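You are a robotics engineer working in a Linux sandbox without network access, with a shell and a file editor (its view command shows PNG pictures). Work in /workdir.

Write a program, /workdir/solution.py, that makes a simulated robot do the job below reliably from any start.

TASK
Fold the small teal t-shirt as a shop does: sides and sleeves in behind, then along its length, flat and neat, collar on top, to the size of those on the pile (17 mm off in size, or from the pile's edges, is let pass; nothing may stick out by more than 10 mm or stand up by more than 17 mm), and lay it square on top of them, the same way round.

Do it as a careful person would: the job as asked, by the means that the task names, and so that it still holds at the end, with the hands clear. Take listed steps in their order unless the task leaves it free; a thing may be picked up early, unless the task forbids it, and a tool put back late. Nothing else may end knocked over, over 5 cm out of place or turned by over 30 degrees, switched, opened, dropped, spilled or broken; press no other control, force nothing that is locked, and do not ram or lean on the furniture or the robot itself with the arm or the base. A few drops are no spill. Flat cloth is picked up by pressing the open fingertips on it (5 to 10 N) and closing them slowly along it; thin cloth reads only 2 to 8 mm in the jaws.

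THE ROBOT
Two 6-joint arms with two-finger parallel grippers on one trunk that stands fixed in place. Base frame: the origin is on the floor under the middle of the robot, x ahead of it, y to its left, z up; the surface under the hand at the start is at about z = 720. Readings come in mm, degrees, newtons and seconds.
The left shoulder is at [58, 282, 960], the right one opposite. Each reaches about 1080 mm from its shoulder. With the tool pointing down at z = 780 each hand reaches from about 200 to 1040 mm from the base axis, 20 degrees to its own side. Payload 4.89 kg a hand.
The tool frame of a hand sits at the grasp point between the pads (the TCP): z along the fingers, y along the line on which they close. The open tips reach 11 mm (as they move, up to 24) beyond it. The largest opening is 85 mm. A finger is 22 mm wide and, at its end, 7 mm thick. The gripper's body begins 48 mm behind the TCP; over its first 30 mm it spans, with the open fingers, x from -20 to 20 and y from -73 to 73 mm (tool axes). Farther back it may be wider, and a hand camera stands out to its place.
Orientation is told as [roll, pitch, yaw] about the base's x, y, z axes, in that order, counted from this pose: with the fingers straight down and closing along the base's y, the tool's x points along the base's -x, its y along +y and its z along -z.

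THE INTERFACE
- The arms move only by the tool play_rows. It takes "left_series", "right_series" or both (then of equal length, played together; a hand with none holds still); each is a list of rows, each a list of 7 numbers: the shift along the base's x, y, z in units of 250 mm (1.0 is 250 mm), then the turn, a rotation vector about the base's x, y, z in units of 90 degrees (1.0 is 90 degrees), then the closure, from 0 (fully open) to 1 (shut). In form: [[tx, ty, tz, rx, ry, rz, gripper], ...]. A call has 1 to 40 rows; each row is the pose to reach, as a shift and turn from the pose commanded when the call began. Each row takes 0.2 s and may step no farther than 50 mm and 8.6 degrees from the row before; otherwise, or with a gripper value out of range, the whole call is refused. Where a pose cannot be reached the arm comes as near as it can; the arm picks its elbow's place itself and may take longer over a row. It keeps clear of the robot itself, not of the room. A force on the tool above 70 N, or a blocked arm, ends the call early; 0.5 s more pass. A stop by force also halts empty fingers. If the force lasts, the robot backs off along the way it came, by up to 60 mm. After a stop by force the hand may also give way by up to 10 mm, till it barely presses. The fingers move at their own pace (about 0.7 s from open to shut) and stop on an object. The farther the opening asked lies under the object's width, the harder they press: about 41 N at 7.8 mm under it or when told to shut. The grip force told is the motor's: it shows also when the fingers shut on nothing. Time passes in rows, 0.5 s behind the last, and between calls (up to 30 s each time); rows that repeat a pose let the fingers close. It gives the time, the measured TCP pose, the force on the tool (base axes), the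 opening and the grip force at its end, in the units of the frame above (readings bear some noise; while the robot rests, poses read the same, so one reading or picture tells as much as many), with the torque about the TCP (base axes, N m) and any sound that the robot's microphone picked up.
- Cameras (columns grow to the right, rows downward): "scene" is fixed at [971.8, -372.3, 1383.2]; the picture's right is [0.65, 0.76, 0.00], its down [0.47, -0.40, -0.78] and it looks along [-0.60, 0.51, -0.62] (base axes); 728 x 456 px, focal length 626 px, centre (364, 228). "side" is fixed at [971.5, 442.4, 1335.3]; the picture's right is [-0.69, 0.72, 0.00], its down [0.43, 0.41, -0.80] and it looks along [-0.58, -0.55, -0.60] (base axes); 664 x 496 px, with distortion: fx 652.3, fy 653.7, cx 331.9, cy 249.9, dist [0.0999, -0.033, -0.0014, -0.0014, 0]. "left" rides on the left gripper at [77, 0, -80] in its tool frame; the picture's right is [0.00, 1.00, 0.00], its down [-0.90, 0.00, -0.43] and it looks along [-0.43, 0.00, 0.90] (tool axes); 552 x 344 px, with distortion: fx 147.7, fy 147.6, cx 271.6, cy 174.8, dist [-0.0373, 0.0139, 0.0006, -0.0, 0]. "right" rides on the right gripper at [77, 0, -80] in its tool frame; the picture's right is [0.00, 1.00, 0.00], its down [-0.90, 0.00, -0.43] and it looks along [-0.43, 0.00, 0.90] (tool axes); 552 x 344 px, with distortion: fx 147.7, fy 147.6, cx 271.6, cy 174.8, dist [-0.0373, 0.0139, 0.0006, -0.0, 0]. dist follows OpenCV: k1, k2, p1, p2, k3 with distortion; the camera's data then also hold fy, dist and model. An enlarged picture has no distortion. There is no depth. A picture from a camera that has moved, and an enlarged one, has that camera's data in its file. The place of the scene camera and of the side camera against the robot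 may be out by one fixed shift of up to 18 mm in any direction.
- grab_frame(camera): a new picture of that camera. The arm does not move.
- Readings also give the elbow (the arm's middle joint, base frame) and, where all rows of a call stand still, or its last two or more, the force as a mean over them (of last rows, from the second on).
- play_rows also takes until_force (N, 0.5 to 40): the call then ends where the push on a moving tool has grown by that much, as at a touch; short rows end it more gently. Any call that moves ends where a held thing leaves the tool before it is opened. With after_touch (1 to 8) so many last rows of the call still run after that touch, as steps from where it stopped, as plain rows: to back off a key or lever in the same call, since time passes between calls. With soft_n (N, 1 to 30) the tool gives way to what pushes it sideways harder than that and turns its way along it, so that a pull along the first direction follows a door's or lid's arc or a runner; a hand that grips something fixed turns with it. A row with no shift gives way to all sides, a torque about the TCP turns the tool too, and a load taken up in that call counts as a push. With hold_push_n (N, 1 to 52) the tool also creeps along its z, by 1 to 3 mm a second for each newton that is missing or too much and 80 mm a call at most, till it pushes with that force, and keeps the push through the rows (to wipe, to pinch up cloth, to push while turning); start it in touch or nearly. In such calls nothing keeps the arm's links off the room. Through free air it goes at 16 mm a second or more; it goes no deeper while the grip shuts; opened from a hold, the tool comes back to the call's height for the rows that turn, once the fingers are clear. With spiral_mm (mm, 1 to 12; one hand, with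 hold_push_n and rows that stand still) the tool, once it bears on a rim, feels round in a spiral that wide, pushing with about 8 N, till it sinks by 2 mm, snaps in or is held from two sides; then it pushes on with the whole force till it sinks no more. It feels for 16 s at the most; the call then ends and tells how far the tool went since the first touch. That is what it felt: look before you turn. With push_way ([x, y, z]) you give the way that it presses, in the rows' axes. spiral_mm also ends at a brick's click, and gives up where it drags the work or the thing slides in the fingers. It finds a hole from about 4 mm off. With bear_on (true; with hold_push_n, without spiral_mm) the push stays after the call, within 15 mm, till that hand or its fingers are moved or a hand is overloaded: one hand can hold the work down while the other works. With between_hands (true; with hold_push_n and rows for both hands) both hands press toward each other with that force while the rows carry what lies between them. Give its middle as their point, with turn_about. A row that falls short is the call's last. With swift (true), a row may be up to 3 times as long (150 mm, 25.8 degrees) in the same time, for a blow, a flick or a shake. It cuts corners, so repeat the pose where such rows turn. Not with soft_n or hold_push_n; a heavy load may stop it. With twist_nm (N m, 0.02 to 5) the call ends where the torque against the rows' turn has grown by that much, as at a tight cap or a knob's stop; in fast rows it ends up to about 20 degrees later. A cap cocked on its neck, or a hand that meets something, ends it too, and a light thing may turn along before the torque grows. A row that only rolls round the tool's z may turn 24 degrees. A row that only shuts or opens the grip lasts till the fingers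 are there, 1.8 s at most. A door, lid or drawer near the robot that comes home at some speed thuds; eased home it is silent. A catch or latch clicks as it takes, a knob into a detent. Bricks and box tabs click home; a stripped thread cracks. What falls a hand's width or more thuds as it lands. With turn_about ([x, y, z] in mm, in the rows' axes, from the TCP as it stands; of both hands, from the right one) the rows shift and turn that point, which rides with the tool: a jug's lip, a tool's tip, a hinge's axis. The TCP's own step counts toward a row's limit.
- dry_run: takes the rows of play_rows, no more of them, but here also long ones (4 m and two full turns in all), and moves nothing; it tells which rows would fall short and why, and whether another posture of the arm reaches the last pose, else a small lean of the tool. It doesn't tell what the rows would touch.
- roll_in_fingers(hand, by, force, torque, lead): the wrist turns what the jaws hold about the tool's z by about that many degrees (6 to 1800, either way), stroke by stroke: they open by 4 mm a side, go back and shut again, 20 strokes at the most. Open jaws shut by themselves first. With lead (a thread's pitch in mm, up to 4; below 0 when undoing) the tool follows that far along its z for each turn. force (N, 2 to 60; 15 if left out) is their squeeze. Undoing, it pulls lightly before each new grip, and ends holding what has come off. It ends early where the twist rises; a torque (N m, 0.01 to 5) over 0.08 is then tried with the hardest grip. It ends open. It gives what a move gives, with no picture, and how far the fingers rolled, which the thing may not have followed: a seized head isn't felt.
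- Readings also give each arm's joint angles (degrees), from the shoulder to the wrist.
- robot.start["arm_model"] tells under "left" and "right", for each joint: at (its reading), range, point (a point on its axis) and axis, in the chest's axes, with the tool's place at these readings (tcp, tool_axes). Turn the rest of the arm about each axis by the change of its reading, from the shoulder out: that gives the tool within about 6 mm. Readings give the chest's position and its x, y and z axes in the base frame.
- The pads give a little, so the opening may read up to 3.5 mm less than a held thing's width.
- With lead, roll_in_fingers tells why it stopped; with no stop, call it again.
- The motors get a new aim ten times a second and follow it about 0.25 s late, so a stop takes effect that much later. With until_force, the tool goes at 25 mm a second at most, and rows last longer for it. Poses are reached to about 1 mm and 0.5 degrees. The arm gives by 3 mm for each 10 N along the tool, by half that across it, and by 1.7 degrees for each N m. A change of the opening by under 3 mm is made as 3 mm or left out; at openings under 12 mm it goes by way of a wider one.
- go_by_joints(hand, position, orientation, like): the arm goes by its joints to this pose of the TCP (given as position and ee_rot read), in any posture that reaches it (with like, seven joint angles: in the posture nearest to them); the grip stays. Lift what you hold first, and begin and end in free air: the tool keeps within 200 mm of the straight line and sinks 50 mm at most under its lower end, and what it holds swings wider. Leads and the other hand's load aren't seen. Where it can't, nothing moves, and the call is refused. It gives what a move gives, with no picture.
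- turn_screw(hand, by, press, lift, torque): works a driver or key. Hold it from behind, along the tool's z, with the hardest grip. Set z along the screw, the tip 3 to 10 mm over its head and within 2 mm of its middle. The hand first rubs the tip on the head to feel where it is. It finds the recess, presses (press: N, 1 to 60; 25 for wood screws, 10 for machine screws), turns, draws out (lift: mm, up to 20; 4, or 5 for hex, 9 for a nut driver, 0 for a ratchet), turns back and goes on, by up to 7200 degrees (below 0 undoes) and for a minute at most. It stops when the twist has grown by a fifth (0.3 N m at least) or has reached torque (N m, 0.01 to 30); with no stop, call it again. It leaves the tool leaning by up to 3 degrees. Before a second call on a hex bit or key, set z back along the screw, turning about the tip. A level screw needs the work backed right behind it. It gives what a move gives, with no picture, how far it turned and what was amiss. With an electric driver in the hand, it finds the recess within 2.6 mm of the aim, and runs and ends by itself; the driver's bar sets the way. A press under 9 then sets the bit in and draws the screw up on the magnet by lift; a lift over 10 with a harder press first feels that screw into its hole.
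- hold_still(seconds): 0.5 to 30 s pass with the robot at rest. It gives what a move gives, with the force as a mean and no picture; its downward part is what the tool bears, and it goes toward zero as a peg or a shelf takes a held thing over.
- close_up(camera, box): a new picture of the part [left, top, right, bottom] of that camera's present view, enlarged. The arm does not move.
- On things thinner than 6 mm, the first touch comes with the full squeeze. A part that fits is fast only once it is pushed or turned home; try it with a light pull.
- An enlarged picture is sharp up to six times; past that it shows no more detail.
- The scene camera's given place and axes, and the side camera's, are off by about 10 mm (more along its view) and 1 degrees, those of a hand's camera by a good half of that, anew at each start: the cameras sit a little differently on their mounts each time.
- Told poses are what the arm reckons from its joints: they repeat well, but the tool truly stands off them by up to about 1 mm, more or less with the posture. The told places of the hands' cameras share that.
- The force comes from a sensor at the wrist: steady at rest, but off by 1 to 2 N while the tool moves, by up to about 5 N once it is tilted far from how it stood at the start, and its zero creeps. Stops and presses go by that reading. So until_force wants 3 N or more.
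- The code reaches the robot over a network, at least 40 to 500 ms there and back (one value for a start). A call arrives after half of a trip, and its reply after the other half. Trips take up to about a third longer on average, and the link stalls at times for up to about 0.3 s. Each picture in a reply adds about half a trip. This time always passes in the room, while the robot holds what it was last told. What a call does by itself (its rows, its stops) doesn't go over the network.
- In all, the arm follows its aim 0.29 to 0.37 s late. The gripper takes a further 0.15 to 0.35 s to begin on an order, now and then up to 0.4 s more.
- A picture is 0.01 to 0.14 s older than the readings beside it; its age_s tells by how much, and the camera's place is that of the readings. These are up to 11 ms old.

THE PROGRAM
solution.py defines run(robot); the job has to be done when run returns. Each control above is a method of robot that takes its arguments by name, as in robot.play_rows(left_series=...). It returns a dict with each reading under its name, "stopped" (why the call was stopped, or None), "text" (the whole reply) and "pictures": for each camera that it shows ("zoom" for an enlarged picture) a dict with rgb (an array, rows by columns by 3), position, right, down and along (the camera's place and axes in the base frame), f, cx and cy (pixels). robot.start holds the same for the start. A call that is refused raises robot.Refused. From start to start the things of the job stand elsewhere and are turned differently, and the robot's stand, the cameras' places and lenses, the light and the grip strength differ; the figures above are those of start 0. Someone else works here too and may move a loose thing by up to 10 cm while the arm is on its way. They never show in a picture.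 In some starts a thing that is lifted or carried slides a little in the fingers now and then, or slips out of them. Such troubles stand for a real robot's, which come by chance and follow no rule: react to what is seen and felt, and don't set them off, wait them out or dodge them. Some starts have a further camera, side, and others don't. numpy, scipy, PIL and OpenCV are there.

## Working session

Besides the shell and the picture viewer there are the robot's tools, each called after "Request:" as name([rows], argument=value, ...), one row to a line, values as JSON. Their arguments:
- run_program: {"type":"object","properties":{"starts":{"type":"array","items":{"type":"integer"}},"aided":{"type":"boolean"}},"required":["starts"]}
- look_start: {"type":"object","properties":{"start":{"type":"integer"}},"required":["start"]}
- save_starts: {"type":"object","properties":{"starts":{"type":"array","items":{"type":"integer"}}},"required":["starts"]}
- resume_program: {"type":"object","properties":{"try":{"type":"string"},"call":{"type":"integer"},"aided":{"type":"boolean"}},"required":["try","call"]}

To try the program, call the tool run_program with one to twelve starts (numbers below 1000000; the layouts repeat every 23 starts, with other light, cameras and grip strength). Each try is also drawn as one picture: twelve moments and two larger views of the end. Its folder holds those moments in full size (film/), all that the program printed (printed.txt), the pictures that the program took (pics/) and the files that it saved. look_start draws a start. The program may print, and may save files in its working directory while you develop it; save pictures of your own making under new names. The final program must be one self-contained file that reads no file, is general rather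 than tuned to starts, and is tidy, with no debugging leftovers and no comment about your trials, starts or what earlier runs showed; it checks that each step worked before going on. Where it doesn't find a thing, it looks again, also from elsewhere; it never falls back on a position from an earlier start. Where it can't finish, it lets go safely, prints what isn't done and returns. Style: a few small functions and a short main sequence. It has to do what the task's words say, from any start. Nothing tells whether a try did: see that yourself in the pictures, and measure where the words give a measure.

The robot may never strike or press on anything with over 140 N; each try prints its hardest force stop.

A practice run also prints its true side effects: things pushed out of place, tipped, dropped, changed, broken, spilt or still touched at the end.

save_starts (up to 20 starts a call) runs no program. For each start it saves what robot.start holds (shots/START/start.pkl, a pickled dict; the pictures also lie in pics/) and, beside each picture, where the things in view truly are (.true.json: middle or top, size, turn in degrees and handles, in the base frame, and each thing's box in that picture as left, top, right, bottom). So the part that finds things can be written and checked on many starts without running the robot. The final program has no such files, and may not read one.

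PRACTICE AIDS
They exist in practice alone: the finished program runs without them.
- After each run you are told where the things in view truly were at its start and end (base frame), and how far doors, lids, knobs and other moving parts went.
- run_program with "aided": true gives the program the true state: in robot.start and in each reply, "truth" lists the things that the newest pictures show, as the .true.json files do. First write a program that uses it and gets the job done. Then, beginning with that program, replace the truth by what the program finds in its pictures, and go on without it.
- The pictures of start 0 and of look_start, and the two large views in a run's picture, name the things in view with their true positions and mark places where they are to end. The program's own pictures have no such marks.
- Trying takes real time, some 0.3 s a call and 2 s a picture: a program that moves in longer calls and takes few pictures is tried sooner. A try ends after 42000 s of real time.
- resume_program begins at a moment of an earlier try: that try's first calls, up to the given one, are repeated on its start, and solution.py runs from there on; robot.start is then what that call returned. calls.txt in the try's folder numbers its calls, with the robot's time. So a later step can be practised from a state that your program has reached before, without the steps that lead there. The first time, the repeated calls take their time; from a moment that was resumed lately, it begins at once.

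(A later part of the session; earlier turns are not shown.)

View /workdir/dev/v.png

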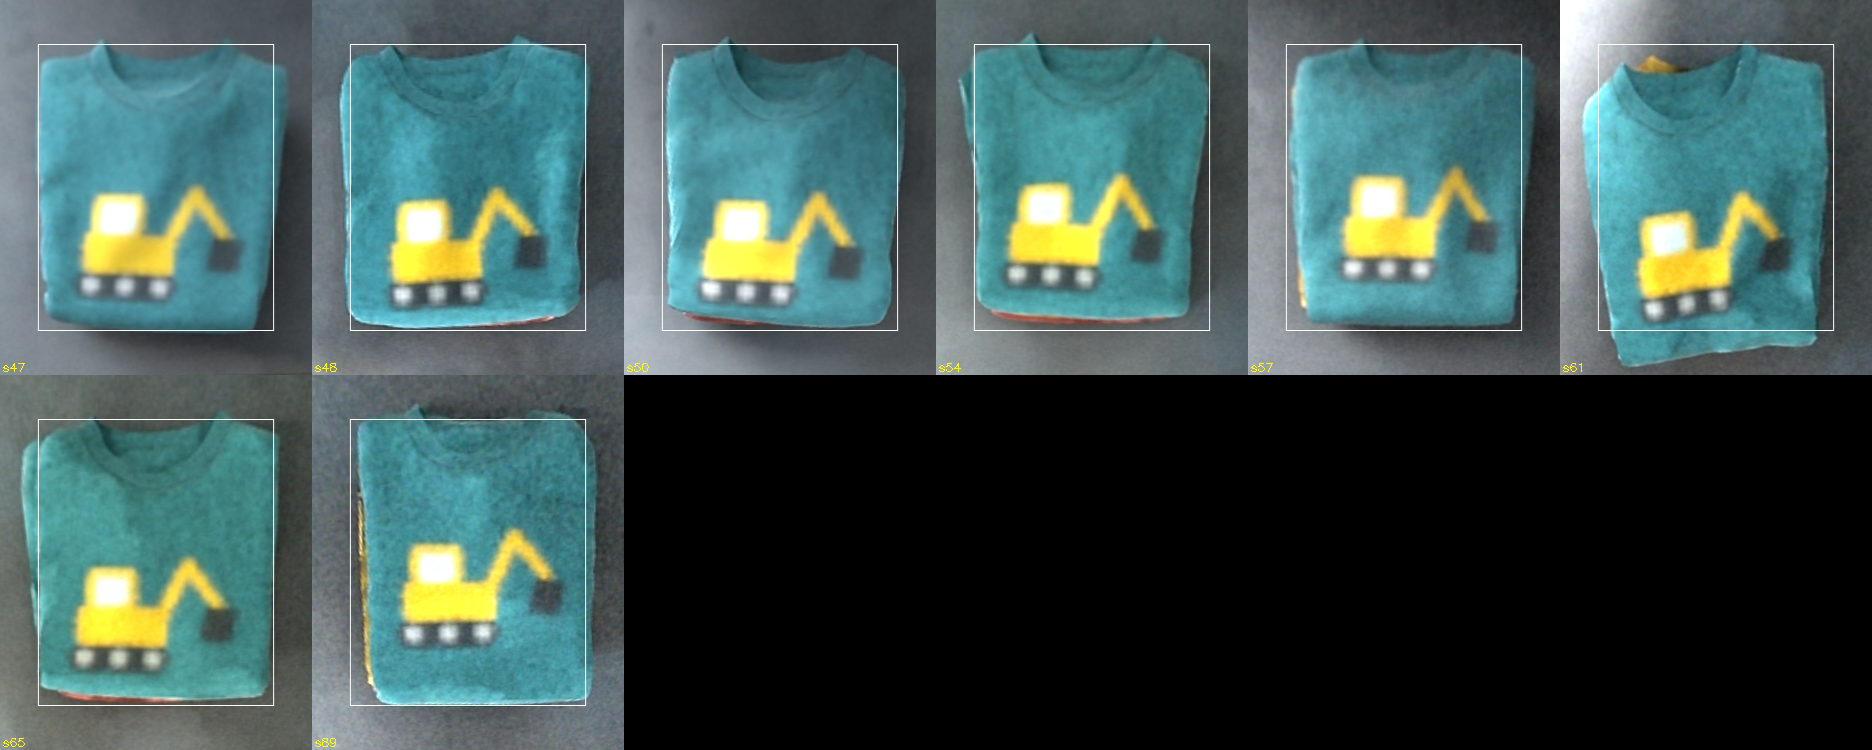

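```bash
cd /workdir/dev && for s in 87 110; do echo == $s; cat ../runs/024_start$s/log.txt | cut -c1-210 | grep -v -e close_up -e seen_closely | sed -n '/hem_place/,/Beginning/p' | sed 's/fold>spread>//; s/spread>//; s/, / /g'; done
```

```text
== 87
   = hem_place (360 0)
19 [155s t=35.4] look>view_from>approach l[250 386 300 0 9 2] F[-0.2 0.1 -0.6] w85.2 r[257 -100 330 0 0 0] F[-0.6 -0.6 0.6] w85.2  
      T [[278 -119 1] [266 -53 1] [258 -12 5] [300 -199 1]] neck [303 2 1] open 0.24 top 793.0
21 [173s t=40.5] open_up>take_heap>pinch>approach l[274 7 109 -80 3 -11] F[0.3 0.1 -0.2] w44.9 r[306 -198 109 100 -1 8] F[-0.2 -1.0 0.4] w44.4  
22 [265s t=42.4] open_up>take_heap>pinch>touch_down l[274 7 -1 -80 2 -11] F[0.0 -0.4 0.6] w44.9 r[307 -198 0 100 -1 8] F[-0.3 0.8 7.4] w45.1  
      T [[278 -119 1] [266 -53 1] [259 -12 1] [301 -199 1]] neck [305 6 1] open 0.24 top 790.0
23 [353s t=43.4] open_up>take_heap>pinch>touch_down l[274 7 -2 -80 2 -11] F[-0.2 0.2 2.7] w44.9  
24 [444s t=44.4] open_up>take_heap>pinch>touch_down l[274 7 -2 -80 2 -11] F[-0.4 0.6 5.5] w44.9  
   = touch_down {'left': 5.7 'right': 5.8999999999999995}
25 [1087s t=50.6] open_up>take_heap>pinch l[274 7 12 -80 2 -11] F[0.1 0.3 -0.1] w6.0 r[307 -199 15 100 -1 8] F[-0.4 -0.3 -0.6] w6.0  
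      T [[278 -119 1] [266 -53 1] [261 -11 5] [307 -195 13]] neck [289 6 4] open 0.21 top 790.0
26 [1356s t=54.1] open_up>hang_and_lay l[0 104 450 -90 -6 -3] F[0.4 -0.5 -0.5] w6.0 r[0 -105 450 90 -6 -3] F[0.2 -0.7 -0.2] w6.0  
      T [[-22 -160 203] [5 57 98] [10 97 291] [1 -102 447]] neck [9 102 433] open 0.15 top 1197.0
27 [1539s t=57.4] open_up>hang_and_lay l[1 134 450 -90 -9 -6] F[-1.1 -1.0 0.3] w6.0 r[0 -134 450 90 -9 -6] F[1.5 0.4 0.4] w6.0 stopped in row 13 (right hand): the force on the tool change 
      T [[-18 -175 198] [17 71 101] [14 119 294] [2 -131 447]] neck [7 117 446] open 0.13 top 1198.0
28 dry every row is in reach
      T [[-10 -176 198] [20 69 101] [16 120 294] [2 -131 447]] neck [7 117 446] open 0.13 top 1198.0
29 [1824s t=63.2] open_up>hang_and_lay l[399 131 8 -90 30 -4] F[-0.8 0.5 -1.2] w6.0 r[400 -131 8 90 -15 0] F[0.4 0.4 0.7] w6.0  
      T [[147 -220 3] [17 54 3] [229 122 1] [401 -127 5]] neck [404 115 9] open 0.72 top 754.0
30 [1957s t=65.8] open_up>let_go l[433 131 78 -90 42 -5] F[-0.1 1.5 -1.5] w43.9  
      T [[147 -220 3] [17 53 3] [229 122 1] [401 -127 5]] neck [419 90 2] open 0.73 top 757.0
31 [2171s t=70.5] open_up>look>view_from>approach l[230 161 385 0 11 -1] F[0.0 -0.1 -0.9] w85.2  
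33 [2307s t=73.4] open_up>pinch>approach l[240 168 109 0 0 0] F[-0.6 0.7 1.0] w40.1  
35 [2405s t=75.4] open_up>pinch>touch_down l[240 167 2 0 0 0] F[-0.5 1.1 5.9] w40.3  
   = touch_down {'left': 4.9}
36 [2509s t=77.4] open_up>pinch l[239 166 15 0 0 0] F[0.6 0.8 -0.1] w3.1  
      T [[145 -213 3] [22 63 3] [228 139 2] [401 -127 5]] neck [419 90 2] open 0.73 top 755.0
37 [2831s t=81.7] open_up>lay_out>hang_and_lay l[-1 184 450 -90 -12 -12] F[0.5 -0.1 0.1] w3.1 r[-1 -185 450 90 -12 -12] F[0.8 -0.6 0.7] w5.3  
      T [[-20 -141 184] [-11 167 193] [-26 219 393] [1 -182 448]] neck [21 -5 315] open 0.16 top 1201.0
38 [2953s t=84.3] open_up>lay_out>hang_and_lay l[-1 204 450 -90 -15 -15] F[-1.0 -2.1 0.8] w3.1 r[0 -205 450 90 -15 -15] F[3.1 0.3 0.6] w5.3 stopped in row 9 (right hand): the force on the tool chang
      T [[-5 -136 198] [-5 163 203] [-8 231 385] [1 -203 448]] neck [16 -9 337] open 0.12 top 1202.0
39 dry every row is in reach
      T [[-6 -137 198] [-4 162 203] [-9 231 385] [1 -203 448]] neck [16 -9 337] open 0.12 top 1202.0
40 [3216s t=90.5] open_up>lay_out>hang_and_lay l[400 202 8 -90 29 -1] F[-1.0 -0.1 -0.8] w2.9 r[399 -203 7 90 -15 0] F[1.1 0.5 1.4] w5.3  
      T [[139 -153 3] [141 164 8] [340 234 1] [401 -199 4]] neck [288 -14 2] open 0.64 top 752.0
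41 [3293s t=93.3] open_up>lay_out>let_go l[434 202 157 -90 41 -1] F[-0.1 1.5 -1.4] w31.9 r[433 -203 158 90 -15 0] F[0.6 -0.9 0.4] w32.4  
      T [[138 -155 3] [144 164 8] [349 232 1] [408 -201 3]] neck [286 -18 2] open 0.67 top 748.0
42 [3313s t=100.4] look>view_from>approach l[250 386 300 0 10 2] F[0.1 0.1 -0.4] w85.2 r[219 0 385 0 0 0] F[0.0 -0.8 -0.1] w85.2  
   = hem_corners {'left': ([142. 162.]) 'right': ([ 136. -148.])}
44 [3329s t=105.4] turn_by_hem>pinch>approach l[250 386 300 0 10 2] F[-0.1 0.0 -0.4] w85.2 r[145 146 109 89 5 0] F[0.2 0.2 0.5] w32.4  
46 [3349s t=107.5] turn_by_hem>pinch>touch_down r[145 146 1 89 5 0] F[-1.1 -1.1 4.1] w32.4  
      T [[138 -155 3] [144 165 6] [349 232 1] [408 -201 3]] neck [286 -18 2] open 0.67 top 748.0
   = touch_down {'right': 3.5999999999999996}
47 [3395s t=109.5] turn_by_hem>pinch r[146 145 16 89 5 0] F[-0.3 0.1 0.0] w1.9  
      T [[135 -157 3] [146 161 24] [341 235 1] [406 -195 3]] neck [281 -15 2] open 0.66 top 748.0
48 [3500s t=112.9] turn_by_hem r[365 -133 120 4 0 0] F[0.3 0.2 0.1] w1.9  
      T [[135 -157 5] [383 -132 129] [296 168 12] [406 -195 3]] neck [280 -16 1] open 0.4 top 852.0
49 [3669s t=117.3] turn_by_hem>view_from>approach l[136 -147 150 90 -3 -6] F[0.9 -0.2 0.1] w31.9  
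      T [[135 -157 5] [383 -132 128] [296 168 12] [406 -195 3]] neck [280 -16 1] open 0.4 top 852.0
51 [3745s t=119.4] turn_by_hem>pinch>approach l[140 -144 110 89 2 -6] F[0.4 0.2 0.1] w31.9  
53 [3831s t=121.5] turn_by_hem>pinch>touch_down l[139 -144 2 89 5 -6] F[-0.5 1.1 3.7] w31.9  
      T [[137 -157 5] [383 -132 128] [296 168 12] [406 -195 3]] neck [280 -16 1] open 0.39 top 852.0
   = touch_down {'left': 3.6}
54 [3929s t=123.6] turn_by_hem>pinch l[139 -144 17 89 5 -6] F[0.8 0.1 -0.6] w1.9  
      T [[139 -155 23] [383 -132 128] [297 165 11] [400 -198 3]] neck [276 -17 2] open 0.39 top 852.0
55 [4161s t=130.1] turn_by_hem l[252 -23 450 -90 25 -8] F[-0.2 0.6 -2.0] w1.9 r[251 -254 450 -90 0 0] F[-0.1 0.1 0.1] w1.7  
      T [[251 -11 453] [251 -270 459] [265 -299 88] [289 23 106]] neck [242 -147 21] open 0.17 top 1182.0
56 [4226s t=132.5] turn_by_hem>lay_out>hang_and_lay l[0 130 450 -90 -9 -6] F[0.9 0.1 -0.4] w1.9 r[-1 -131 449 -90 -9 -6] F[0.5 -0.7 0.5] w1.7  
      T [[1 143 453] [1 -146 461] [-6 -157 86] [6 179 104]] neck [-52 -8 27] open 0.19 top 1182.0
57 [4288s t=135.8] turn_by_hem>lay_out>hang_and_lay l[1 160 450 -90 -12 -9] F[-1.0 -1.6 0.3] w1.9 r[0 -161 450 -90 -12 -9] F[1.9 0.8 0.0] w1.7 stopped in row 13 (left hand): the force on the tool ch
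      T [[2 173 453] [2 -175 462] [8 -185 90] [12 182 106]] neck [-1 -6 36] open 0.11 top 1183.0
58 dry every row is in reach
      T [[2 173 453] [2 -175 462] [7 -183 90] [14 180 106]] neck [2 -6 36] open 0.11 top 1183.0
59 [4404s t=141.5] turn_by_hem>lay_out>hang_and_lay l[359 157 8 -90 18 -2] F[-0.7 0.1 -0.4] w1.9 r[360 -159 8 -90 -15 -1] F[1.4 0.7 0.1] w1.7  
      T [[358 170 11] [363 -174 17] [-1 -185 4] [18 191 10]] neck [-23 -6 -41] open 0.9 top 749.0
60 [4455s t=144.6] turn_by_hem>lay_out>let_go l[393 158 158 -90 29 -3] F[-0.7 0.8 -1.6] w31.9 r[394 -158 158 -90 -15 0] F[0.5 -0.5 -0.2] w31.7  
      T [[370 169 2] [375 -150 10] [8 -184 4] [17 193 10]] neck [-22 -6 -40] open 0.89 top 748.0
61 [4476s t=151.4] look>view_from>approach l[249 385 300 0 9 2] F[0.8 0.7 -0.5] w85.2 r[160 -1 385 0 0 0] F[0.2 -0.3 0.2] w85.2  
   = lies_flat False
   = hem_corners {'left': ([366. 164.]) 'right': ([ 374. -146.])}
63 [4491s t=155.8] lay_by_hem>pinch>approach l[366 144 110 -44 21 -27] F[0.2 0.8 -0.5] w31.7 r[370 -131 109 91 -5 0] F[-0.2 -0.5 0.7] w31.9  
66 [4516s t=158.1] lay_by_hem>pinch>touch_down l[367 144 2 -44 22 -27] F[-0.5 1.5 5.4] w31.7 r[371 -130 1 91 -5 0] F[-0.1 0.3 4.3] w31.9  
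      T [[367 171 1] [374 -149 9] [8 -184 4] [17 193 10]] neck [-22 -6 -40] open 0.89 top 748.0
   = touch_down {'left': 5.9 'right': 3.5999999999999996}
67 [4732s t=165.0] lay_by_hem>pinch l[367 144 17 -44 21 -27] F[-0.3 0.3 -0.7] w2.4 r[370 -130 17 91 -5 0] F[0.1 0.3 -0.3] w2.4  
      T [[363 156 9] [372 -140 32] [22 -185 4] [24 194 10]] neck [-21 -7 -27] open 0.9 top 753.0
68 [4827s t=168.4] lay_by_hem>lay_out>hang_and_lay l[-1 130 450 -90 -9 -6] F[0.2 0.0 -0.7] w1.9 r[0 -131 449 90 -9 -6] F[0.7 -0.5 0.0] w2.4  
      T [[5 146 442] [3 -139 467] [-37 -172 97] [-10 187 115]] neck [-22 9 43] open 0.17 top 1187.0
69 [4882s t=170.9] lay_by_hem>lay_out>hang_and_lay l[-1 150 450 -90 -12 -6] F[-1.3 -1.8 0.4] w1.9 r[0 -150 450 90 -12 -6] F[2.7 1.6 0.2] w2.4 stopped in row 9 (left hand): the force on the tool chan
      T [[4 164 441] [4 -158 467] [-18 -166 101] [21 177 114]] neck [6 7 50] open 0.13 top 1187.0
70 dry every row is in reach
      T [[4 164 441] [4 -158 467] [-18 -162 101] [23 172 114]] neck [3 8 50] open 0.13 top 1187.0
71 [4999s t=176.6] lay_by_hem>lay_out>hang_and_lay l[360 146 9 -90 18 -3] F[-0.9 0.3 0.6] w1.9 r[360 -148 8 90 -15 0] F[1.2 1.0 0.2] w2.4  
      T [[367 168 11] [364 -157 23] [14 -169 5] [20 169 3]] neck [-23 11 -24] open 0.85 top 744.0
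72 [5060s t=179.6] lay_by_hem>lay_out>let_go l[394 147 158 -90 29 -3] F[-0.2 0.8 -1.6] w31.9 r[393 -148 158 90 -15 0] F[0.1 -0.4 -0.3] w32.4  
      T [[379 157 2] [375 -141 14] [14 -169 5] [21 169 3]] neck [-20 11 -26] open 0.84 top 743.0
73 [5079s t=186.4] look>view_from>approach l[250 385 301 0 9 2] F[0.1 -0.2 -0.4] w85.2 r[159 0 385 0 -1 0] F[0.4 0.3 0.2] w85.2  
      T [[379 157 2] [376 -142 14] [14 -169 5] [21 169 3]] neck [-20 11 -26] open 0.84 top 743.0
   = lies_flat False
   = hem_corners {'left': ([374. 158.]) 'right': ([ 374. -144.])}
75 [5090s t=190.5] lay_by_hem>pinch>approach l[374 138 110 -45 24 -31] F[0.9 0.9 0.1] w32.4 r[370 -128 109 90 -5 0] F[-0.4 0.0 0.5] w32.4  
78 [5113s t=192.8] lay_by_hem>pinch>touch_down l[382 138 2 -45 27 -34] F[0.0 1.1 5.0] w32.4 r[367 -128 1 90 -5 0] F[-0.5 -0.2 4.0] w32.4  
      T [[379 157 2] [377 -146 9] [14 -169 5] [21 169 3]] neck [-20 11 -26] open 0.87 top 742.0
   = touch_down {'left': 4.9 'right': 3.5}
79 [5168s t=195.0] lay_by_hem>pinch l[382 137 16 -45 27 -34] F[0.8 0.1 -0.6] w2.4 r[367 -128 16 90 -5 0] F[0.2 0.2 0.0] w2.4  
      T [[369 150 16] [370 -139 30] [33 -171 5] [30 167 3]] neck [-18 6 -11] open 0.85 top 756.0
80 [5251s t=198.6] lay_by_hem>lay_out>hang_and_lay l[0 129 450 -90 -9 -6] F[0.4 -0.6 0.0] w1.9 r[0 -130 450 90 -9 -6] F[0.8 -0.3 -0.1] w2.4  
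      T [[1 146 457] [3 -139 466] [-18 -157 102] [-6 155 119]] neck [-38 21 54] open 0.15 top 1192.0
81 [5293s t=200.5] lay_by_hem>lay_out>hang_and_lay l[0 140 450 -90 -11 -6] F[-1.3 -2.0 -0.1] w1.9 r[0 -140 450 90 -11 -6] F[2.6 1.2 0.5] w2.4 stopped in row 6 (right hand): the force on the tool cha
      T [[2 157 457] [4 -150 466] [1 -156 104] [35 160 121]] neck [-5 24 55] open 0.11 top 1192.0
82 dry every row is in reach
      T [[2 157 456] [4 -150 466] [-3 -154 104] [29 160 120]] neck [-5 23 55] open 0.11 top 1192.0
83 [5448s t=206.4] lay_by_hem>lay_out>hang_and_lay l[360 138 8 -90 17 -3] F[-1.5 -0.8 0.5] w1.9 r[360 -138 8 90 -16 0] F[1.6 0.4 0.4] w2.4  
      T [[358 155 15] [365 -150 22] [20 -178 4] [10 155 3]] neck [-21 -1 -29] open 0.85 top 750.0
84 [5518s t=209.5] lay_by_hem>lay_out>let_go l[394 138 158 -90 29 -4] F[0.5 0.7 -1.2] w31.9 r[393 -138 159 90 -16 0] F[0.2 -0.8 -0.3] w32.4  
      T [[375 153 2] [378 -151 10] [20 -179 3] [12 154 3]] neck [-19 0 -30] open 0.88 top 739.0
85 [5535s t=216.3] look>view_from>approach l[250 385 300 0 9 1] F[0.2 0.0 -0.6] w85.2 r[160 0 386 0 0 1] F[-0.1 -0.5 0.3] w85.2  
   = lies_flat False
PRINT Beginning anew: the shirt does not lie flat
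   = hem_place (360 0)
90 [5566s t=226.7] look>view_from>approach l[250 385 300 0 9 1] F[0.0 -0.1 -0.6] w85.2 r[174 2 331 0 0 1] F[0.3 -0.4 0.9] w85.2  
92 [5583s t=232.2] open_up>take_heap>pinch>approach l[362 149 108 -133 27 29] F[0.1 1.1 -1.0] w45.1 r[32 -182 109 46 -13 -12] F[1.1 -0.6 1.0] w45.1  
93 [5608s t=234.1] open_up>take_heap>pinch>touch_down l[362 149 2 -133 26 29] F[-1.2 1.3 5.0] w45.6 r[32 -182 1 46 -16 -12] F[0.1 -1.3 7.5] w45.6  
      T [[375 152 2] [378 -151 10] [19 -177 2] [12 154 3]] neck [-19 0 -29] open 0.88 top 738.0
   = touch_down {'left': 6.0 'right': 6.5}
94 [5814s t=240.3] open_up>take_heap>pinch l[362 149 15 -133 25 29] F[-0.2 0.7 -1.8] w3.6 r[32 -182 16 46 -16 -12] F[1.6 -0.5 0.3] w6.0  
      T [[369 157 13] [382 -141 9] [29 -186 21] [23 150 3]] neck [-23 -13 -13] open 0.83 top 759.0
95 [5926s t=243.9] open_up>hang_and_lay l[0 234 451 -90 -19 -15] F[-0.2 -1.0 0.7] w3.6 r[0 -234 451 90 -19 -15] F[1.7 -0.6 0.5] w6.0  
      T [[-4 235 441] [36 50 246] [-1 -238 454] [-15 77 184]] neck [-23 -147 293] open 0.17 top 1197.0
96 [6021s t=247.0] open_up>hang_and_lay l[0 261 449 -90 -22 -17] F[-2.3 -2.4 1.6] w3.6 r[0 -261 451 89 -22 -18] F[3.4 0.7 0.8] w6.0 stopped in row 12 (left hand): the force on the tool changed 
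      T [[-5 264 440] [32 42 275] [1 -265 455] [-15 74 210]] neck [-10 -152 313] open 0.14 top 1196.0
97 dry right hand would fall short: row 6 7 8 9 10 11 12 13 14 (row 6: the arm would meet the robot's body; short by 43.0 mm and 
      T [[-5 264 441] [34 42 276] [1 -265 455] [-17 74 210]] neck [-8 -152 313] open 0.14 top 1197.0
98 dry right hand would fall short: row 7 8 9 10 11 12 13 14 15 16 17 (row 7: the arm would meet the robot's body; short by 38.
      T [[-4 263 441] [33 41 275] [1 -265 455] [-16 74 210]] neck [-10 -152 313] open 0.14 top 1196.0
99 dry right hand would fall short: row 6 7 8 9 10 11 12 13 14 15 16 (row 6: the arm would meet the robot's body; short by 30.0
      T [[-4 263 441] [34 42 275] [1 -265 455] [-16 74 209]] neck [-9 -151 313] open 0.14 top 1196.0
100 dry right hand would fall short: row 6 7 8 9 (row 6: the arm would meet the robot's body; short by 29.0 mm and 1.0 degrees; another
      T [[-4 263 441] [34 42 275] [1 -265 455] [-16 74 210]] neck [-9 -151 313] open 0.14 top 1196.0
101 dry right hand would fall short: row 5 6 7 (row 5: the arm would meet the robot's body; short by 23.0 mm and 1.0 degrees; another po
      T [[-4 263 441] [34 42 276] [1 -265 455] [-16 74 210]] neck [-9 -151 313] open 0.14 top 1196.0
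102 [6122s t=250.4] open_up>hang_and_lay l[45 258 360 -90 -12 1] F[-0.9 -0.9 0.9] w3.6 r[39 -258 381 90 -12 2] F[0.7 0.7 0.0] w6.0  ["right hand out of reach approached as far as the arm can: row 5 (row
      T [[43 264 349] [74 25 190] [38 -263 382] [32 56 118]] neck [38 -164 241] open 0.13 top 1122.0
PRINT Not done: an arm was stopped while carrying the shirt
103 [6224s t=253.6] _run_code>withdraw l[203 258 61 -90 -12 1] F[0.0 -1.0 0.5] w3.6 r[197 -259 62 90 -12 2] F[-0.1 4.9 14.5] w6.0  
      T [[202 265 50] [260 29 2] [197 -263 62] [196 60 1]] neck [183 -147 3] open 0.22 top 806.0
104 [6297s t=255.8] _run_code>withdraw l[203 258 60 -90 -12 1] F[0.4 0.3 0.9] w40.3 r[197 -259 62 90 -12 2] F[0.0 -0.1 2.7] w40.1  
      T [[198 225 3] [262 22 2] [177 -265 16] [197 53 1]] neck [182 -150 1] open 0.27 top 769.0
105 [6313s t=259.6] _run_code>withdraw l[250 385 300 0 9 2] F[0.3 0.2 -0.7] w85.2 r[250 -386 300 0 0 0] F[-0.3 0.1 0.2] w85.2  
== 110
   = hem_place (360 0)
19 [142s t=35.4] look>view_from>approach l[250 385 300 0 11 2] F[-0.4 0.2 0.5] w85.1 r[267 -112 330 0 0 0] F[-0.4 -0.4 -0.2] w85.1  
      T [[276 -121 1] [264 -55 1] [256 -14 5] [299 -200 1]] neck [301 0 1] open 0.24 top 793.0
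21 [161s t=40.4] open_up>take_heap>pinch>approach l[273 2 109 -78 4 -11] F[-0.9 0.8 -0.4] w45.5 r[310 -204 109 102 -2 8] F[0.5 -0.3 1.0] w44.4  
22 [251s t=42.3] open_up>take_heap>pinch>touch_down l[272 1 -1 -78 2 -11] F[-0.6 1.0 0.3] w45.5 r[310 -204 0 102 -2 8] F[-0.4 -0.2 7.7] w45.1  
      T [[276 -121 1] [264 -55 1] [257 -14 1] [301 -200 1]] neck [303 4 1] open 0.24 top 791.0
23 [340s t=43.2] open_up>take_heap>pinch>touch_down l[272 1 -2 -78 2 -11] F[-0.6 0.8 1.1] w45.5  
24 [423s t=44.2] open_up>take_heap>pinch>touch_down l[273 1 -2 -78 2 -11] F[-0.7 1.1 3.3] w45.5  
   = touch_down {'left': 3.6999999999999997 'right': 5.6}
25 [732s t=47.2] open_up>take_heap>pinch l[272 1 13 -78 2 -11] F[-0.8 0.3 0.1] w4.8 r[310 -205 16 102 -2 8] F[0.0 -1.0 -0.2] w4.4  
      T [[276 -121 1] [264 -55 1] [262 -14 3] [309 -195 14]] neck [283 1 5] open 0.21 top 793.0
26 [1027s t=50.6] open_up>hang_and_lay l[0 105 450 -90 -3 -3] F[-0.9 0.9 -0.2] w4.8 r[0 -104 450 90 -3 -3] F[-0.2 -0.8 -1.0] w4.4  
      T [[-27 -157 197] [9 53 104] [11 107 297] [1 -96 446]] neck [6 104 436] open 0.15 top 1203.0
27 [1257s t=53.9] open_up>hang_and_lay l[0 134 451 -90 -9 -6] F[-1.9 -0.6 -0.7] w4.8 r[0 -134 450 90 -9 -6] F[1.8 1.2 -0.4] w4.4 stopped in row 13 (left hand): the force on the tool changed 
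      T [[-21 -154 191] [23 89 109] [11 137 304] [1 -125 445]] neck [8 124 446] open 0.13 top 1202.0
28 dry every row is in reach
      T [[-23 -153 191] [23 87 109] [13 135 304] [1 -125 445]] neck [8 124 446] open 0.13 top 1202.0
29 [1592s t=59.7] open_up>hang_and_lay l[400 131 7 -90 31 -3] F[-3.5 -0.3 2.3] w4.4 r[400 -132 8 90 -15 0] F[0.1 0.4 0.8] w4.4  
      T [[138 -198 7] [24 66 11] [242 116 6] [400 -123 4]] neck [406 121 10] open 0.71 top 760.0
30 [1720s t=62.3] open_up>let_go l[434 132 77 -90 43 -4] F[-2.6 0.9 1.1] w44.4  
      T [[137 -198 5] [27 66 11] [245 114 6] [400 -123 4]] neck [428 95 2] open 0.72 top 760.0
31 [1919s t=66.9] open_up>look>view_from>approach l[230 161 384 0 11 -1] F[-0.5 0.4 0.0] w85.1  
33 [2048s t=69.7] open_up>pinch>approach l[250 172 108 0 0 0] F[-0.5 0.6 0.7] w40.5  
35 [2136s t=71.8] open_up>pinch>touch_down l[249 172 1 0 0 -1] F[-1.2 1.6 7.0] w40.5  
      T [[137 -198 5] [27 66 11] [245 114 5] [399 -124 4]] neck [428 95 2] open 0.72 top 761.0
   = touch_down {'left': 6.3}
36 [2247s t=73.7] open_up>pinch l[249 172 16 0 0 0] F[-0.3 0.3 -0.4] w2.9  
      T [[137 -197 6] [25 92 12] [243 130 6] [400 -123 4]] neck [428 95 2] open 0.75 top 761.0
37 [2437s t=77.8] open_up>lay_out>hang_and_lay l[0 186 450 -90 -12 -12] F[-0.3 0.6 -0.7] w2.4 r[0 -185 450 90 -12 -12] F[-0.8 -0.8 -0.5] w4.4  
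      T [[-4 -134 179] [-13 170 188] [-12 218 392] [0 -177 445]] neck [18 -7 319] open 0.17 top 1202.0
38 [2622s t=80.8] open_up>lay_out>hang_and_lay l[-1 211 449 -90 -15 -14] F[-2.7 -0.2 -2.0] w2.4 r[0 -211 450 90 -15 -14] F[1.0 0.5 -0.4] w4.4 stopped in row 11 (right hand): the force on the tool ch
      T [[6 -129 196] [-4 163 199] [4 226 385] [-1 -203 445]] neck [20 -6 346] open 0.13 top 1201.0
39 dry every row is in reach
      T [[6 -130 196] [-4 163 199] [3 226 385] [-1 -203 445]] neck [20 -6 346] open 0.13 top 1201.0
40 [2948s t=86.9] open_up>lay_out>hang_and_lay l[401 208 8 -90 30 0] F[-3.3 -0.2 1.3] w2.4 r[400 -209 8 90 -15 -1] F[0.4 0.5 1.1] w4.4  
      T [[144 -146 3] [146 169 8] [345 227 1] [399 -200 3]] neck [304 -13 2] open 0.65 top 759.0
41 [3029s t=90.0] open_up>lay_out>let_go l[434 209 158 -90 43 0] F[-2.2 0.6 1.8] w32.3 r[434 -209 158 90 -15 -1] F[-1.0 -1.4 0.7] w32.3  
      T [[148 -146 3] [145 171 7] [352 229 1] [407 -195 2]] neck [303 -10 2] open 0.69 top 749.0
42 [3048s t=97.2] look>view_from>approach l[251 385 300 0 11 2] F[-0.3 0.2 0.6] w85.1 r[220 -1 385 0 -1 0] F[0.1 -0.8 -0.4] w85.1  
   = hem_corners {'left': ([144. 166.]) 'right': ([ 148. -142.])}
44 [3064s t=102.2] turn_by_hem>pinch>approach l[251 386 300 0 11 2] F[-0.8 0.7 0.9] w85.1 r[148 149 110 91 5 0] F[0.2 -0.3 -0.1] w31.7  
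46 [3088s t=104.2] turn_by_hem>pinch>touch_down r[149 149 1 91 5 0] F[-0.2 -1.3 4.2] w31.7  
      T [[148 -146 3] [145 173 6] [352 229 1] [407 -195 2]] neck [303 -10 2] open 0.69 top 749.0
   = touch_down {'right': 4.3}
47 [3138s t=106.2] turn_by_hem>pinch r[149 149 16 91 5 0] F[0.3 -0.3 -0.7] w2.4  
      T [[146 -147 2] [146 163 25] [341 232 1] [407 -193 1]] neck [298 -6 2] open 0.67 top 750.0
48 [3237s t=109.7] turn_by_hem r[376 -120 120 6 -1 0] F[-0.3 0.0 -0.4] w2.4  
      T [[146 -148 5] [392 -118 130] [281 149 15] [407 -193 1]] neck [298 -7 2] open 0.39 top 854.0
49 [3349s t=114.0] turn_by_hem>view_from>approach l[149 -142 150 90 -3 -3] F[0.1 0.8 -0.6] w32.3  
      T [[146 -148 5] [391 -117 130] [281 149 15] [407 -193 1]] neck [298 -7 2] open 0.39 top 854.0
51 [3412s t=116.0] turn_by_hem>pinch>approach l[152 -132 110 91 5 -3] F[-0.5 1.0 1.1] w32.3  
53 [3480s t=118.0] turn_by_hem>pinch>touch_down l[150 -133 1 91 5 -3] F[-1.5 1.4 4.1] w32.3  
      T [[147 -149 2] [391 -117 130] [281 149 15] [407 -193 1]] neck [298 -7 2] open 0.39 top 854.0
54 [3515s t=119.0] turn_by_hem>pinch>touch_down l[150 -133 1 91 5 -3] F[-1.8 1.7 6.8] w32.8  
   = touch_down {'left': 5.699999999999999}
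55 [3602s t=121.0] turn_by_hem>pinch l[149 -133 16 91 5 -3] F[-0.8 0.3 -0.2] w2.9  
      T [[148 -149 19] [391 -117 130] [281 149 15] [402 -195 1]] neck [295 -8 1] open 0.4 top 854.0
56 [3877s t=127.5] turn_by_hem l[263 -11 450 -90 27 -7] F[-2.6 0.8 0.2] w2.4 r[263 -241 450 -90 0 1] F[0.2 -0.5 -1.1] w2.4  
      T [[264 5 448] [263 -256 459] [278 -294 100] [253 21 108]] neck [244 -138 31] open 0.17 top 1184.0
57 [3950s t=129.9] turn_by_hem>lay_out>hang_and_lay l[0 130 450 -90 -6 -6] F[-0.8 0.3 -0.4] w2.4 r[0 -131 450 -90 -6 -6] F[-0.3 -1.2 -0.5] w2.4  
      T [[-1 146 448] [1 -145 462] [5 -147 101] [-33 170 107]] neck [-35 -22 34] open 0.14 top 1185.0
58 [4017s t=132.4] turn_by_hem>lay_out>hang_and_lay l[0 148 450 -90 -9 -9] F[-2.4 -0.9 -0.3] w2.4 r[0 -149 450 -90 -9 -8] F[2.0 1.6 -0.6] w2.4 stopped in row 9 (right hand): the force on the tool ch
      T [[1 163 448] [3 -162 462] [32 -152 106] [-29 159 105]] neck [6 -23 42] open 0.11 top 1186.0
59 dry every row is in reach
      T [[1 163 448] [2 -162 462] [40 -152 107] [-28 157 105]] neck [3 -23 42] open 0.11 top 1186.0
60 [4169s t=137.8] turn_by_hem>lay_out>hang_and_lay l[360 146 7 -90 19 -3] F[-3.7 -0.1 2.0] w2.4 r[360 -147 8 -90 -15 -1] F[0.8 0.7 0.5] w2.4  
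      T [[360 162 5] [363 -161 18] [13 -195 8] [24 215 15]] neck [-16 -18 -36] open 0.9 top 745.0
61 [4231s t=140.8] turn_by_hem>lay_out>let_go l[394 146 158 -90 30 -3] F[-2.2 1.0 0.8] w32.3 r[393 -147 159 -90 -15 -1] F[-0.6 -1.1 0.0] w31.7  
      T [[372 145 3] [372 -164 12] [10 -197 6] [31 215 15]] neck [-18 -17 -36] open 0.91 top 742.0
62 [4249s t=147.8] look>view_from>approach l[250 386 300 0 11 2] F[-0.5 0.2 0.6] w85.1 r[160 -1 385 0 1 0] F[0.2 -0.2 0.1] w85.1  
   = lies_flat False
   = hem_corners {'left': ([374. 138.]) 'right': ([ 378. -168.])}
64 [4261s t=151.9] lay_by_hem>pinch>approach l[374 118 110 -44 25 -31] F[-2.4 2.3 -0.6] w31.7 r[373 -152 110 91 -5 1] F[-0.4 -0.7 0.4] w31.7  
67 [4281s t=154.2] lay_by_hem>pinch>touch_down l[375 119 2 -44 25 -31] F[-3.2 2.7 5.1] w31.7 r[368 -152 2 91 -5 1] F[-0.7 -1.2 4.6] w31.7  
      T [[372 145 3] [372 -166 13] [10 -197 6] [31 215 15]] neck [-18 -17 -36] open 0.91 top 742.0
   = touch_down {'left': 5.699999999999999 'right': 4.199999999999999}
68 [4339s t=156.2] lay_by_hem>pinch l[374 118 16 -44 25 -31] F[-2.5 2.0 -0.8] w2.0 r[368 -152 17 91 -5 1] F[-0.5 -0.3 0.0] w2.9  
      T [[361 133 18] [370 -167 29] [24 -203 6] [33 208 15]] neck [-20 -26 -26] open 0.91 top 752.0
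69 [4435s t=159.6] lay_by_hem>lay_out>hang_and_lay l[0 130 450 -90 -6 -6] F[-0.4 0.6 -1.2] w1.5 r[0 -131 450 90 -6 -5] F[0.0 -0.7 -0.9] w2.9  
      T [[1 150 457] [2 -144 464] [-43 -171 106] [-32 191 106]] neck [-18 -4 45] open 0.17 top 1185.0
70 [4487s t=162.1] lay_by_hem>lay_out>hang_and_lay l[0 148 449 -90 -9 -9] F[-3.4 -1.3 -0.4] w1.5 r[0 -147 450 90 -9 -8] F[1.5 1.0 -0.4] w2.9 stopped in row 9 (right hand): the force on the tool chan
      T [[2 167 456] [3 -160 465] [-23 -172 109] [2 177 104]] neck [5 -1 52] open 0.13 top 1185.0
71 dry every row is in reach
      T [[2 167 456] [3 -160 465] [-21 -174 109] [8 181 105]] neck [-12 -2 52] open 0.13 top 1185.0
72 [4636s t=167.7] lay_by_hem>lay_out>hang_and_lay l[360 145 8 -90 19 -3] F[-3.2 -0.1 1.7] w1.5 r[360 -146 8 90 -15 -1] F[0.3 -0.2 0.4] w2.9  
      T [[359 162 16] [364 -161 20] [18 -184 7] [19 180 14]] neck [-23 -3 -27] open 0.86 top 758.0
73 [4697s t=170.7] lay_by_hem>lay_out>let_go l[394 145 159 -90 30 -3] F[-1.5 0.7 1.4] w31.7 r[393 -146 159 90 -15 -1] F[-0.8 -0.6 -0.2] w31.7  
      T [[374 155 2] [373 -147 9] [18 -185 5] [19 180 14]] neck [-19 -2 -29] open 0.88 top 758.0
74 [4714s t=177.5] look>view_from>approach l[250 386 301 0 11 2] F[-0.2 0.3 0.8] w85.1 r[159 -1 386 0 -1 0] F[0.0 -0.9 -0.2] w85.1  
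   = lies_flat False
   = hem_corners {'left': ([378. 156.]) 'right': ([ 376. -156.])}
76 [4728s t=181.8] lay_by_hem>pinch>approach l[378 136 110 -46 28 -35] F[-2.7 2.4 0.3] w31.7 r[371 -141 110 90 -5 0] F[-0.2 -0.3 0.2] w31.7  
79 [4752s t=184.1] lay_by_hem>pinch>touch_down l[380 136 2 -46 28 -35] F[-4.0 3.0 3.8] w31.7 r[372 -141 1 90 -5 0] F[-0.3 0.1 3.3] w31.7  
      T [[375 155 2] [375 -149 12] [18 -185 5] [19 180 14]] neck [-19 -2 -29] open 0.88 top 758.0
   = touch_down {'left': 3.5 'right': 3.0999999999999996}
80 [4806s t=186.1] lay_by_hem>pinch l[379 136 16 -46 28 -35] F[-3.2 2.5 -1.2] w1.5 r[372 -141 16 90 -5 0] F[-0.2 -0.5 -0.4] w2.9  
      T [[372 148 16] [373 -143 24] [29 -183 5] [32 184 14]] neck [-21 0 -16] open 0.89 top 759.0
81 [4885s t=189.5] lay_by_hem>lay_out>hang_and_lay l[-1 131 450 -90 -6 -7] F[-0.4 0.7 -1.0] w1.5 r[-1 -132 450 90 -6 -7] F[-0.1 -0.8 -0.1] w2.9  
      T [[8 152 458] [1 -133 459] [-21 -169 101] [-18 174 97]] neck [-19 -8 39] open 0.16 top 1188.0
82 [4933s t=192.2] lay_by_hem>lay_out>hang_and_lay l[0 151 450 -90 -9 -9] F[-3.1 -0.4 -1.1] w1.5 r[-1 -153 451 90 -9 -9] F[1.8 1.6 0.3] w2.9 stopped in row 10 (right hand): the force on the tool cha
      T [[11 167 457] [1 -153 460] [-9 -174 108] [9 170 100]] neck [-6 -7 49] open 0.11 top 1188.0
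83 dry every row is in reach
      T [[11 167 457] [1 -153 460] [-8 -172 108] [16 170 100]] neck [-10 -7 49] open 0.12 top 1188.0
84 [5052s t=198.1] lay_by_hem>lay_out>hang_and_lay l[360 150 8 -90 19 -2] F[-2.8 0.3 2.5] w1.5 r[360 -150 8 90 -15 -1] F[-0.1 0.5 0.4] w2.9  
      T [[368 165 19] [362 -152 16] [19 -183 5] [9 173 9]] neck [-23 -5 -27] open 0.86 top 748.0
85 [5101s t=201.2] lay_by_hem>lay_out>let_go l[394 151 158 -90 31 -2] F[-2.0 0.5 1.3] w31.7 r[394 -150 158 90 -15 0] F[-0.6 -0.9 0.4] w31.7  
      T [[376 151 2] [374 -152 8] [16 -185 5] [10 174 9]] neck [-19 -4 -30] open 0.88 top 748.0
86 [5116s t=208.0] look>view_from>approach l[250 385 300 0 10 2] F[-1.0 0.3 0.6] w85.1 r[159 0 385 0 0 0] F[-0.6 -0.8 -0.2] w85.1  
   = lies_flat False
PRINT Beginning anew: the shirt does not lie flat
   = hem_place (360 0)
91 [5141s t=218.2] look>view_from>approach l[250 385 300 0 10 2] F[-0.8 -0.1 1.3] w85.1 r[174 -5 330 0 0 0] F[-0.2 -0.5 0.7] w85.1  
93 [5154s t=223.6] open_up>take_heap>pinch>approach l[20 168 109 -43 6 -5] F[-0.6 1.1 0.4] w45.1 r[349 -139 108 137 -6 5] F[-0.2 -0.7 0.9] w45.1  
94 [5178s t=225.4] open_up>take_heap>pinch>touch_down l[20 168 0 -43 6 -5] F[-0.4 0.8 2.5] w45.5 r[349 -139 0 137 -5 5] F[-0.8 -0.6 5.0] w45.5  
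      T [[376 151 2] [374 -152 8] [16 -185 5] [13 173 7]] neck [-19 -4 -30] open 0.89 top 739.0
95 [5207s t=226.4] open_up>take_heap>pinch>touch_down l[20 168 -1 -43 6 -5] F[-0.6 0.6 4.8] w45.5  
   = touch_down {'left': 4.3999999999999995 'right': 3.4}
96 [5463s t=233.2] open_up>take_heap>pinch l[20 168 14 -43 6 -5] F[-1.1 0.1 0.2] w6.4 r[349 -139 15 137 -5 5] F[-0.4 0.2 0.4] w3.5  
      T [[373 147 2] [358 -157 25] [23 -182 5] [16 171 19]] neck [-27 3 -17] open 0.82 top 758.0
97 [5571s t=236.8] open_up>hang_and_lay l[1 225 450 -90 -18 -12] F[-0.4 1.0 -1.6] w5.9 r[1 -224 449 90 -18 -12] F[-0.4 -1.3 -0.1] w3.5  
      T [[9 -39 219] [1 -238 466] [-20 -70 171] [1 229 455]] neck [-25 152 296] open 0.19 top 1193.0
98 [5661s t=239.9] open_up>hang_and_lay l[0 253 451 -90 -21 -15] F[-2.0 -0.2 -2.3] w5.9 r[0 -252 450 90 -21 -15] F[0.8 0.9 -0.3] w3.5 stopped in row 12 (right hand): the force on the tool change 
      T [[13 -34 255] [2 -267 467] [-20 -71 202] [1 258 455]] neck [-18 155 317] open 0.16 top 1195.0
99 dry right hand would fall short: row 6 7 8 9 10 11 12 13 (row 6: the arm would meet the robot's body; short by 23.0 mm and 0.0 
      T [[11 -35 254] [2 -267 467] [-20 -71 202] [0 257 455]] neck [-18 155 317] open 0.16 top 1194.0
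100 dry right hand would fall short: row 6 7 8 9 10 11 12 13 14 (row 6: the arm would meet the robot's body; short by 38.0 mm and 
      T [[11 -35 254] [2 -267 467] [-20 -71 202] [0 257 455]] neck [-19 155 317] open 0.16 top 1194.0
101 dry right hand would fall short: row 5 6 7 8 9 10 11 12 13 14 (row 5: the arm would meet the robot's body; short by 10.0 mm a
      T [[11 -35 254] [2 -267 467] [-20 -71 202] [0 257 455]] neck [-18 155 317] open 0.16 top 1194.0
102 dry right hand would fall short: row 7 8 9 (row 7: the arm would meet the robot's body; short by 24.0 mm and 2.0 degrees; another po
103 dry right hand would fall short: row 5 6 7 (row 5: the arm would meet the robot's body; short by 15.0 mm and 2.0 degrees; another po
104 [5766s t=243.4] open_up>hang_and_lay l[45 249 360 -90 -12 3] F[-1.7 -1.3 -0.1] w5.9 r[41 -251 375 90 -12 5] F[1.0 0.6 0.8] w3.5  ["right hand out of reach approached as far as the arm can: row 5 (ro
      T [[61 -44 167] [40 -270 385] [30 -84 118] [45 253 364]] neck [28 148 222] open 0.14 top 1114.0
PRINT Not done: an arm was stopped while carrying the shirt
105 [5855s t=246.6] _run_code>withdraw l[202 251 60 -90 -12 3] F[-1.5 -1.6 0.6] w5.9 r[198 -250 60 90 -12 5] F[0.7 0.2 0.7] w3.5  
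      T [[217 -52 1] [197 -268 70] [202 -82 1] [202 254 63]] neck [185 128 2] open 0.23 top 802.0
106 [5902s t=248.4] _run_code>withdraw l[202 251 59 -90 -12 3] F[-0.9 -0.7 0.1] w40.0 r[198 -250 60 90 -12 5] F[-0.7 -1.0 1.3] w40.5  
      T [[216 -39 1] [218 -212 7] [194 -65 1] [197 269 9]] neck [194 145 1] open 0.28 top 768.0
107 [5911s t=252.2] _run_code>withdraw l[250 386 299 0 10 2] F[-0.8 0.3 0.4] w85.1 r[250 -386 300 0 0 0] F[-0.3 -0.2 -0.1] w85.1  
```

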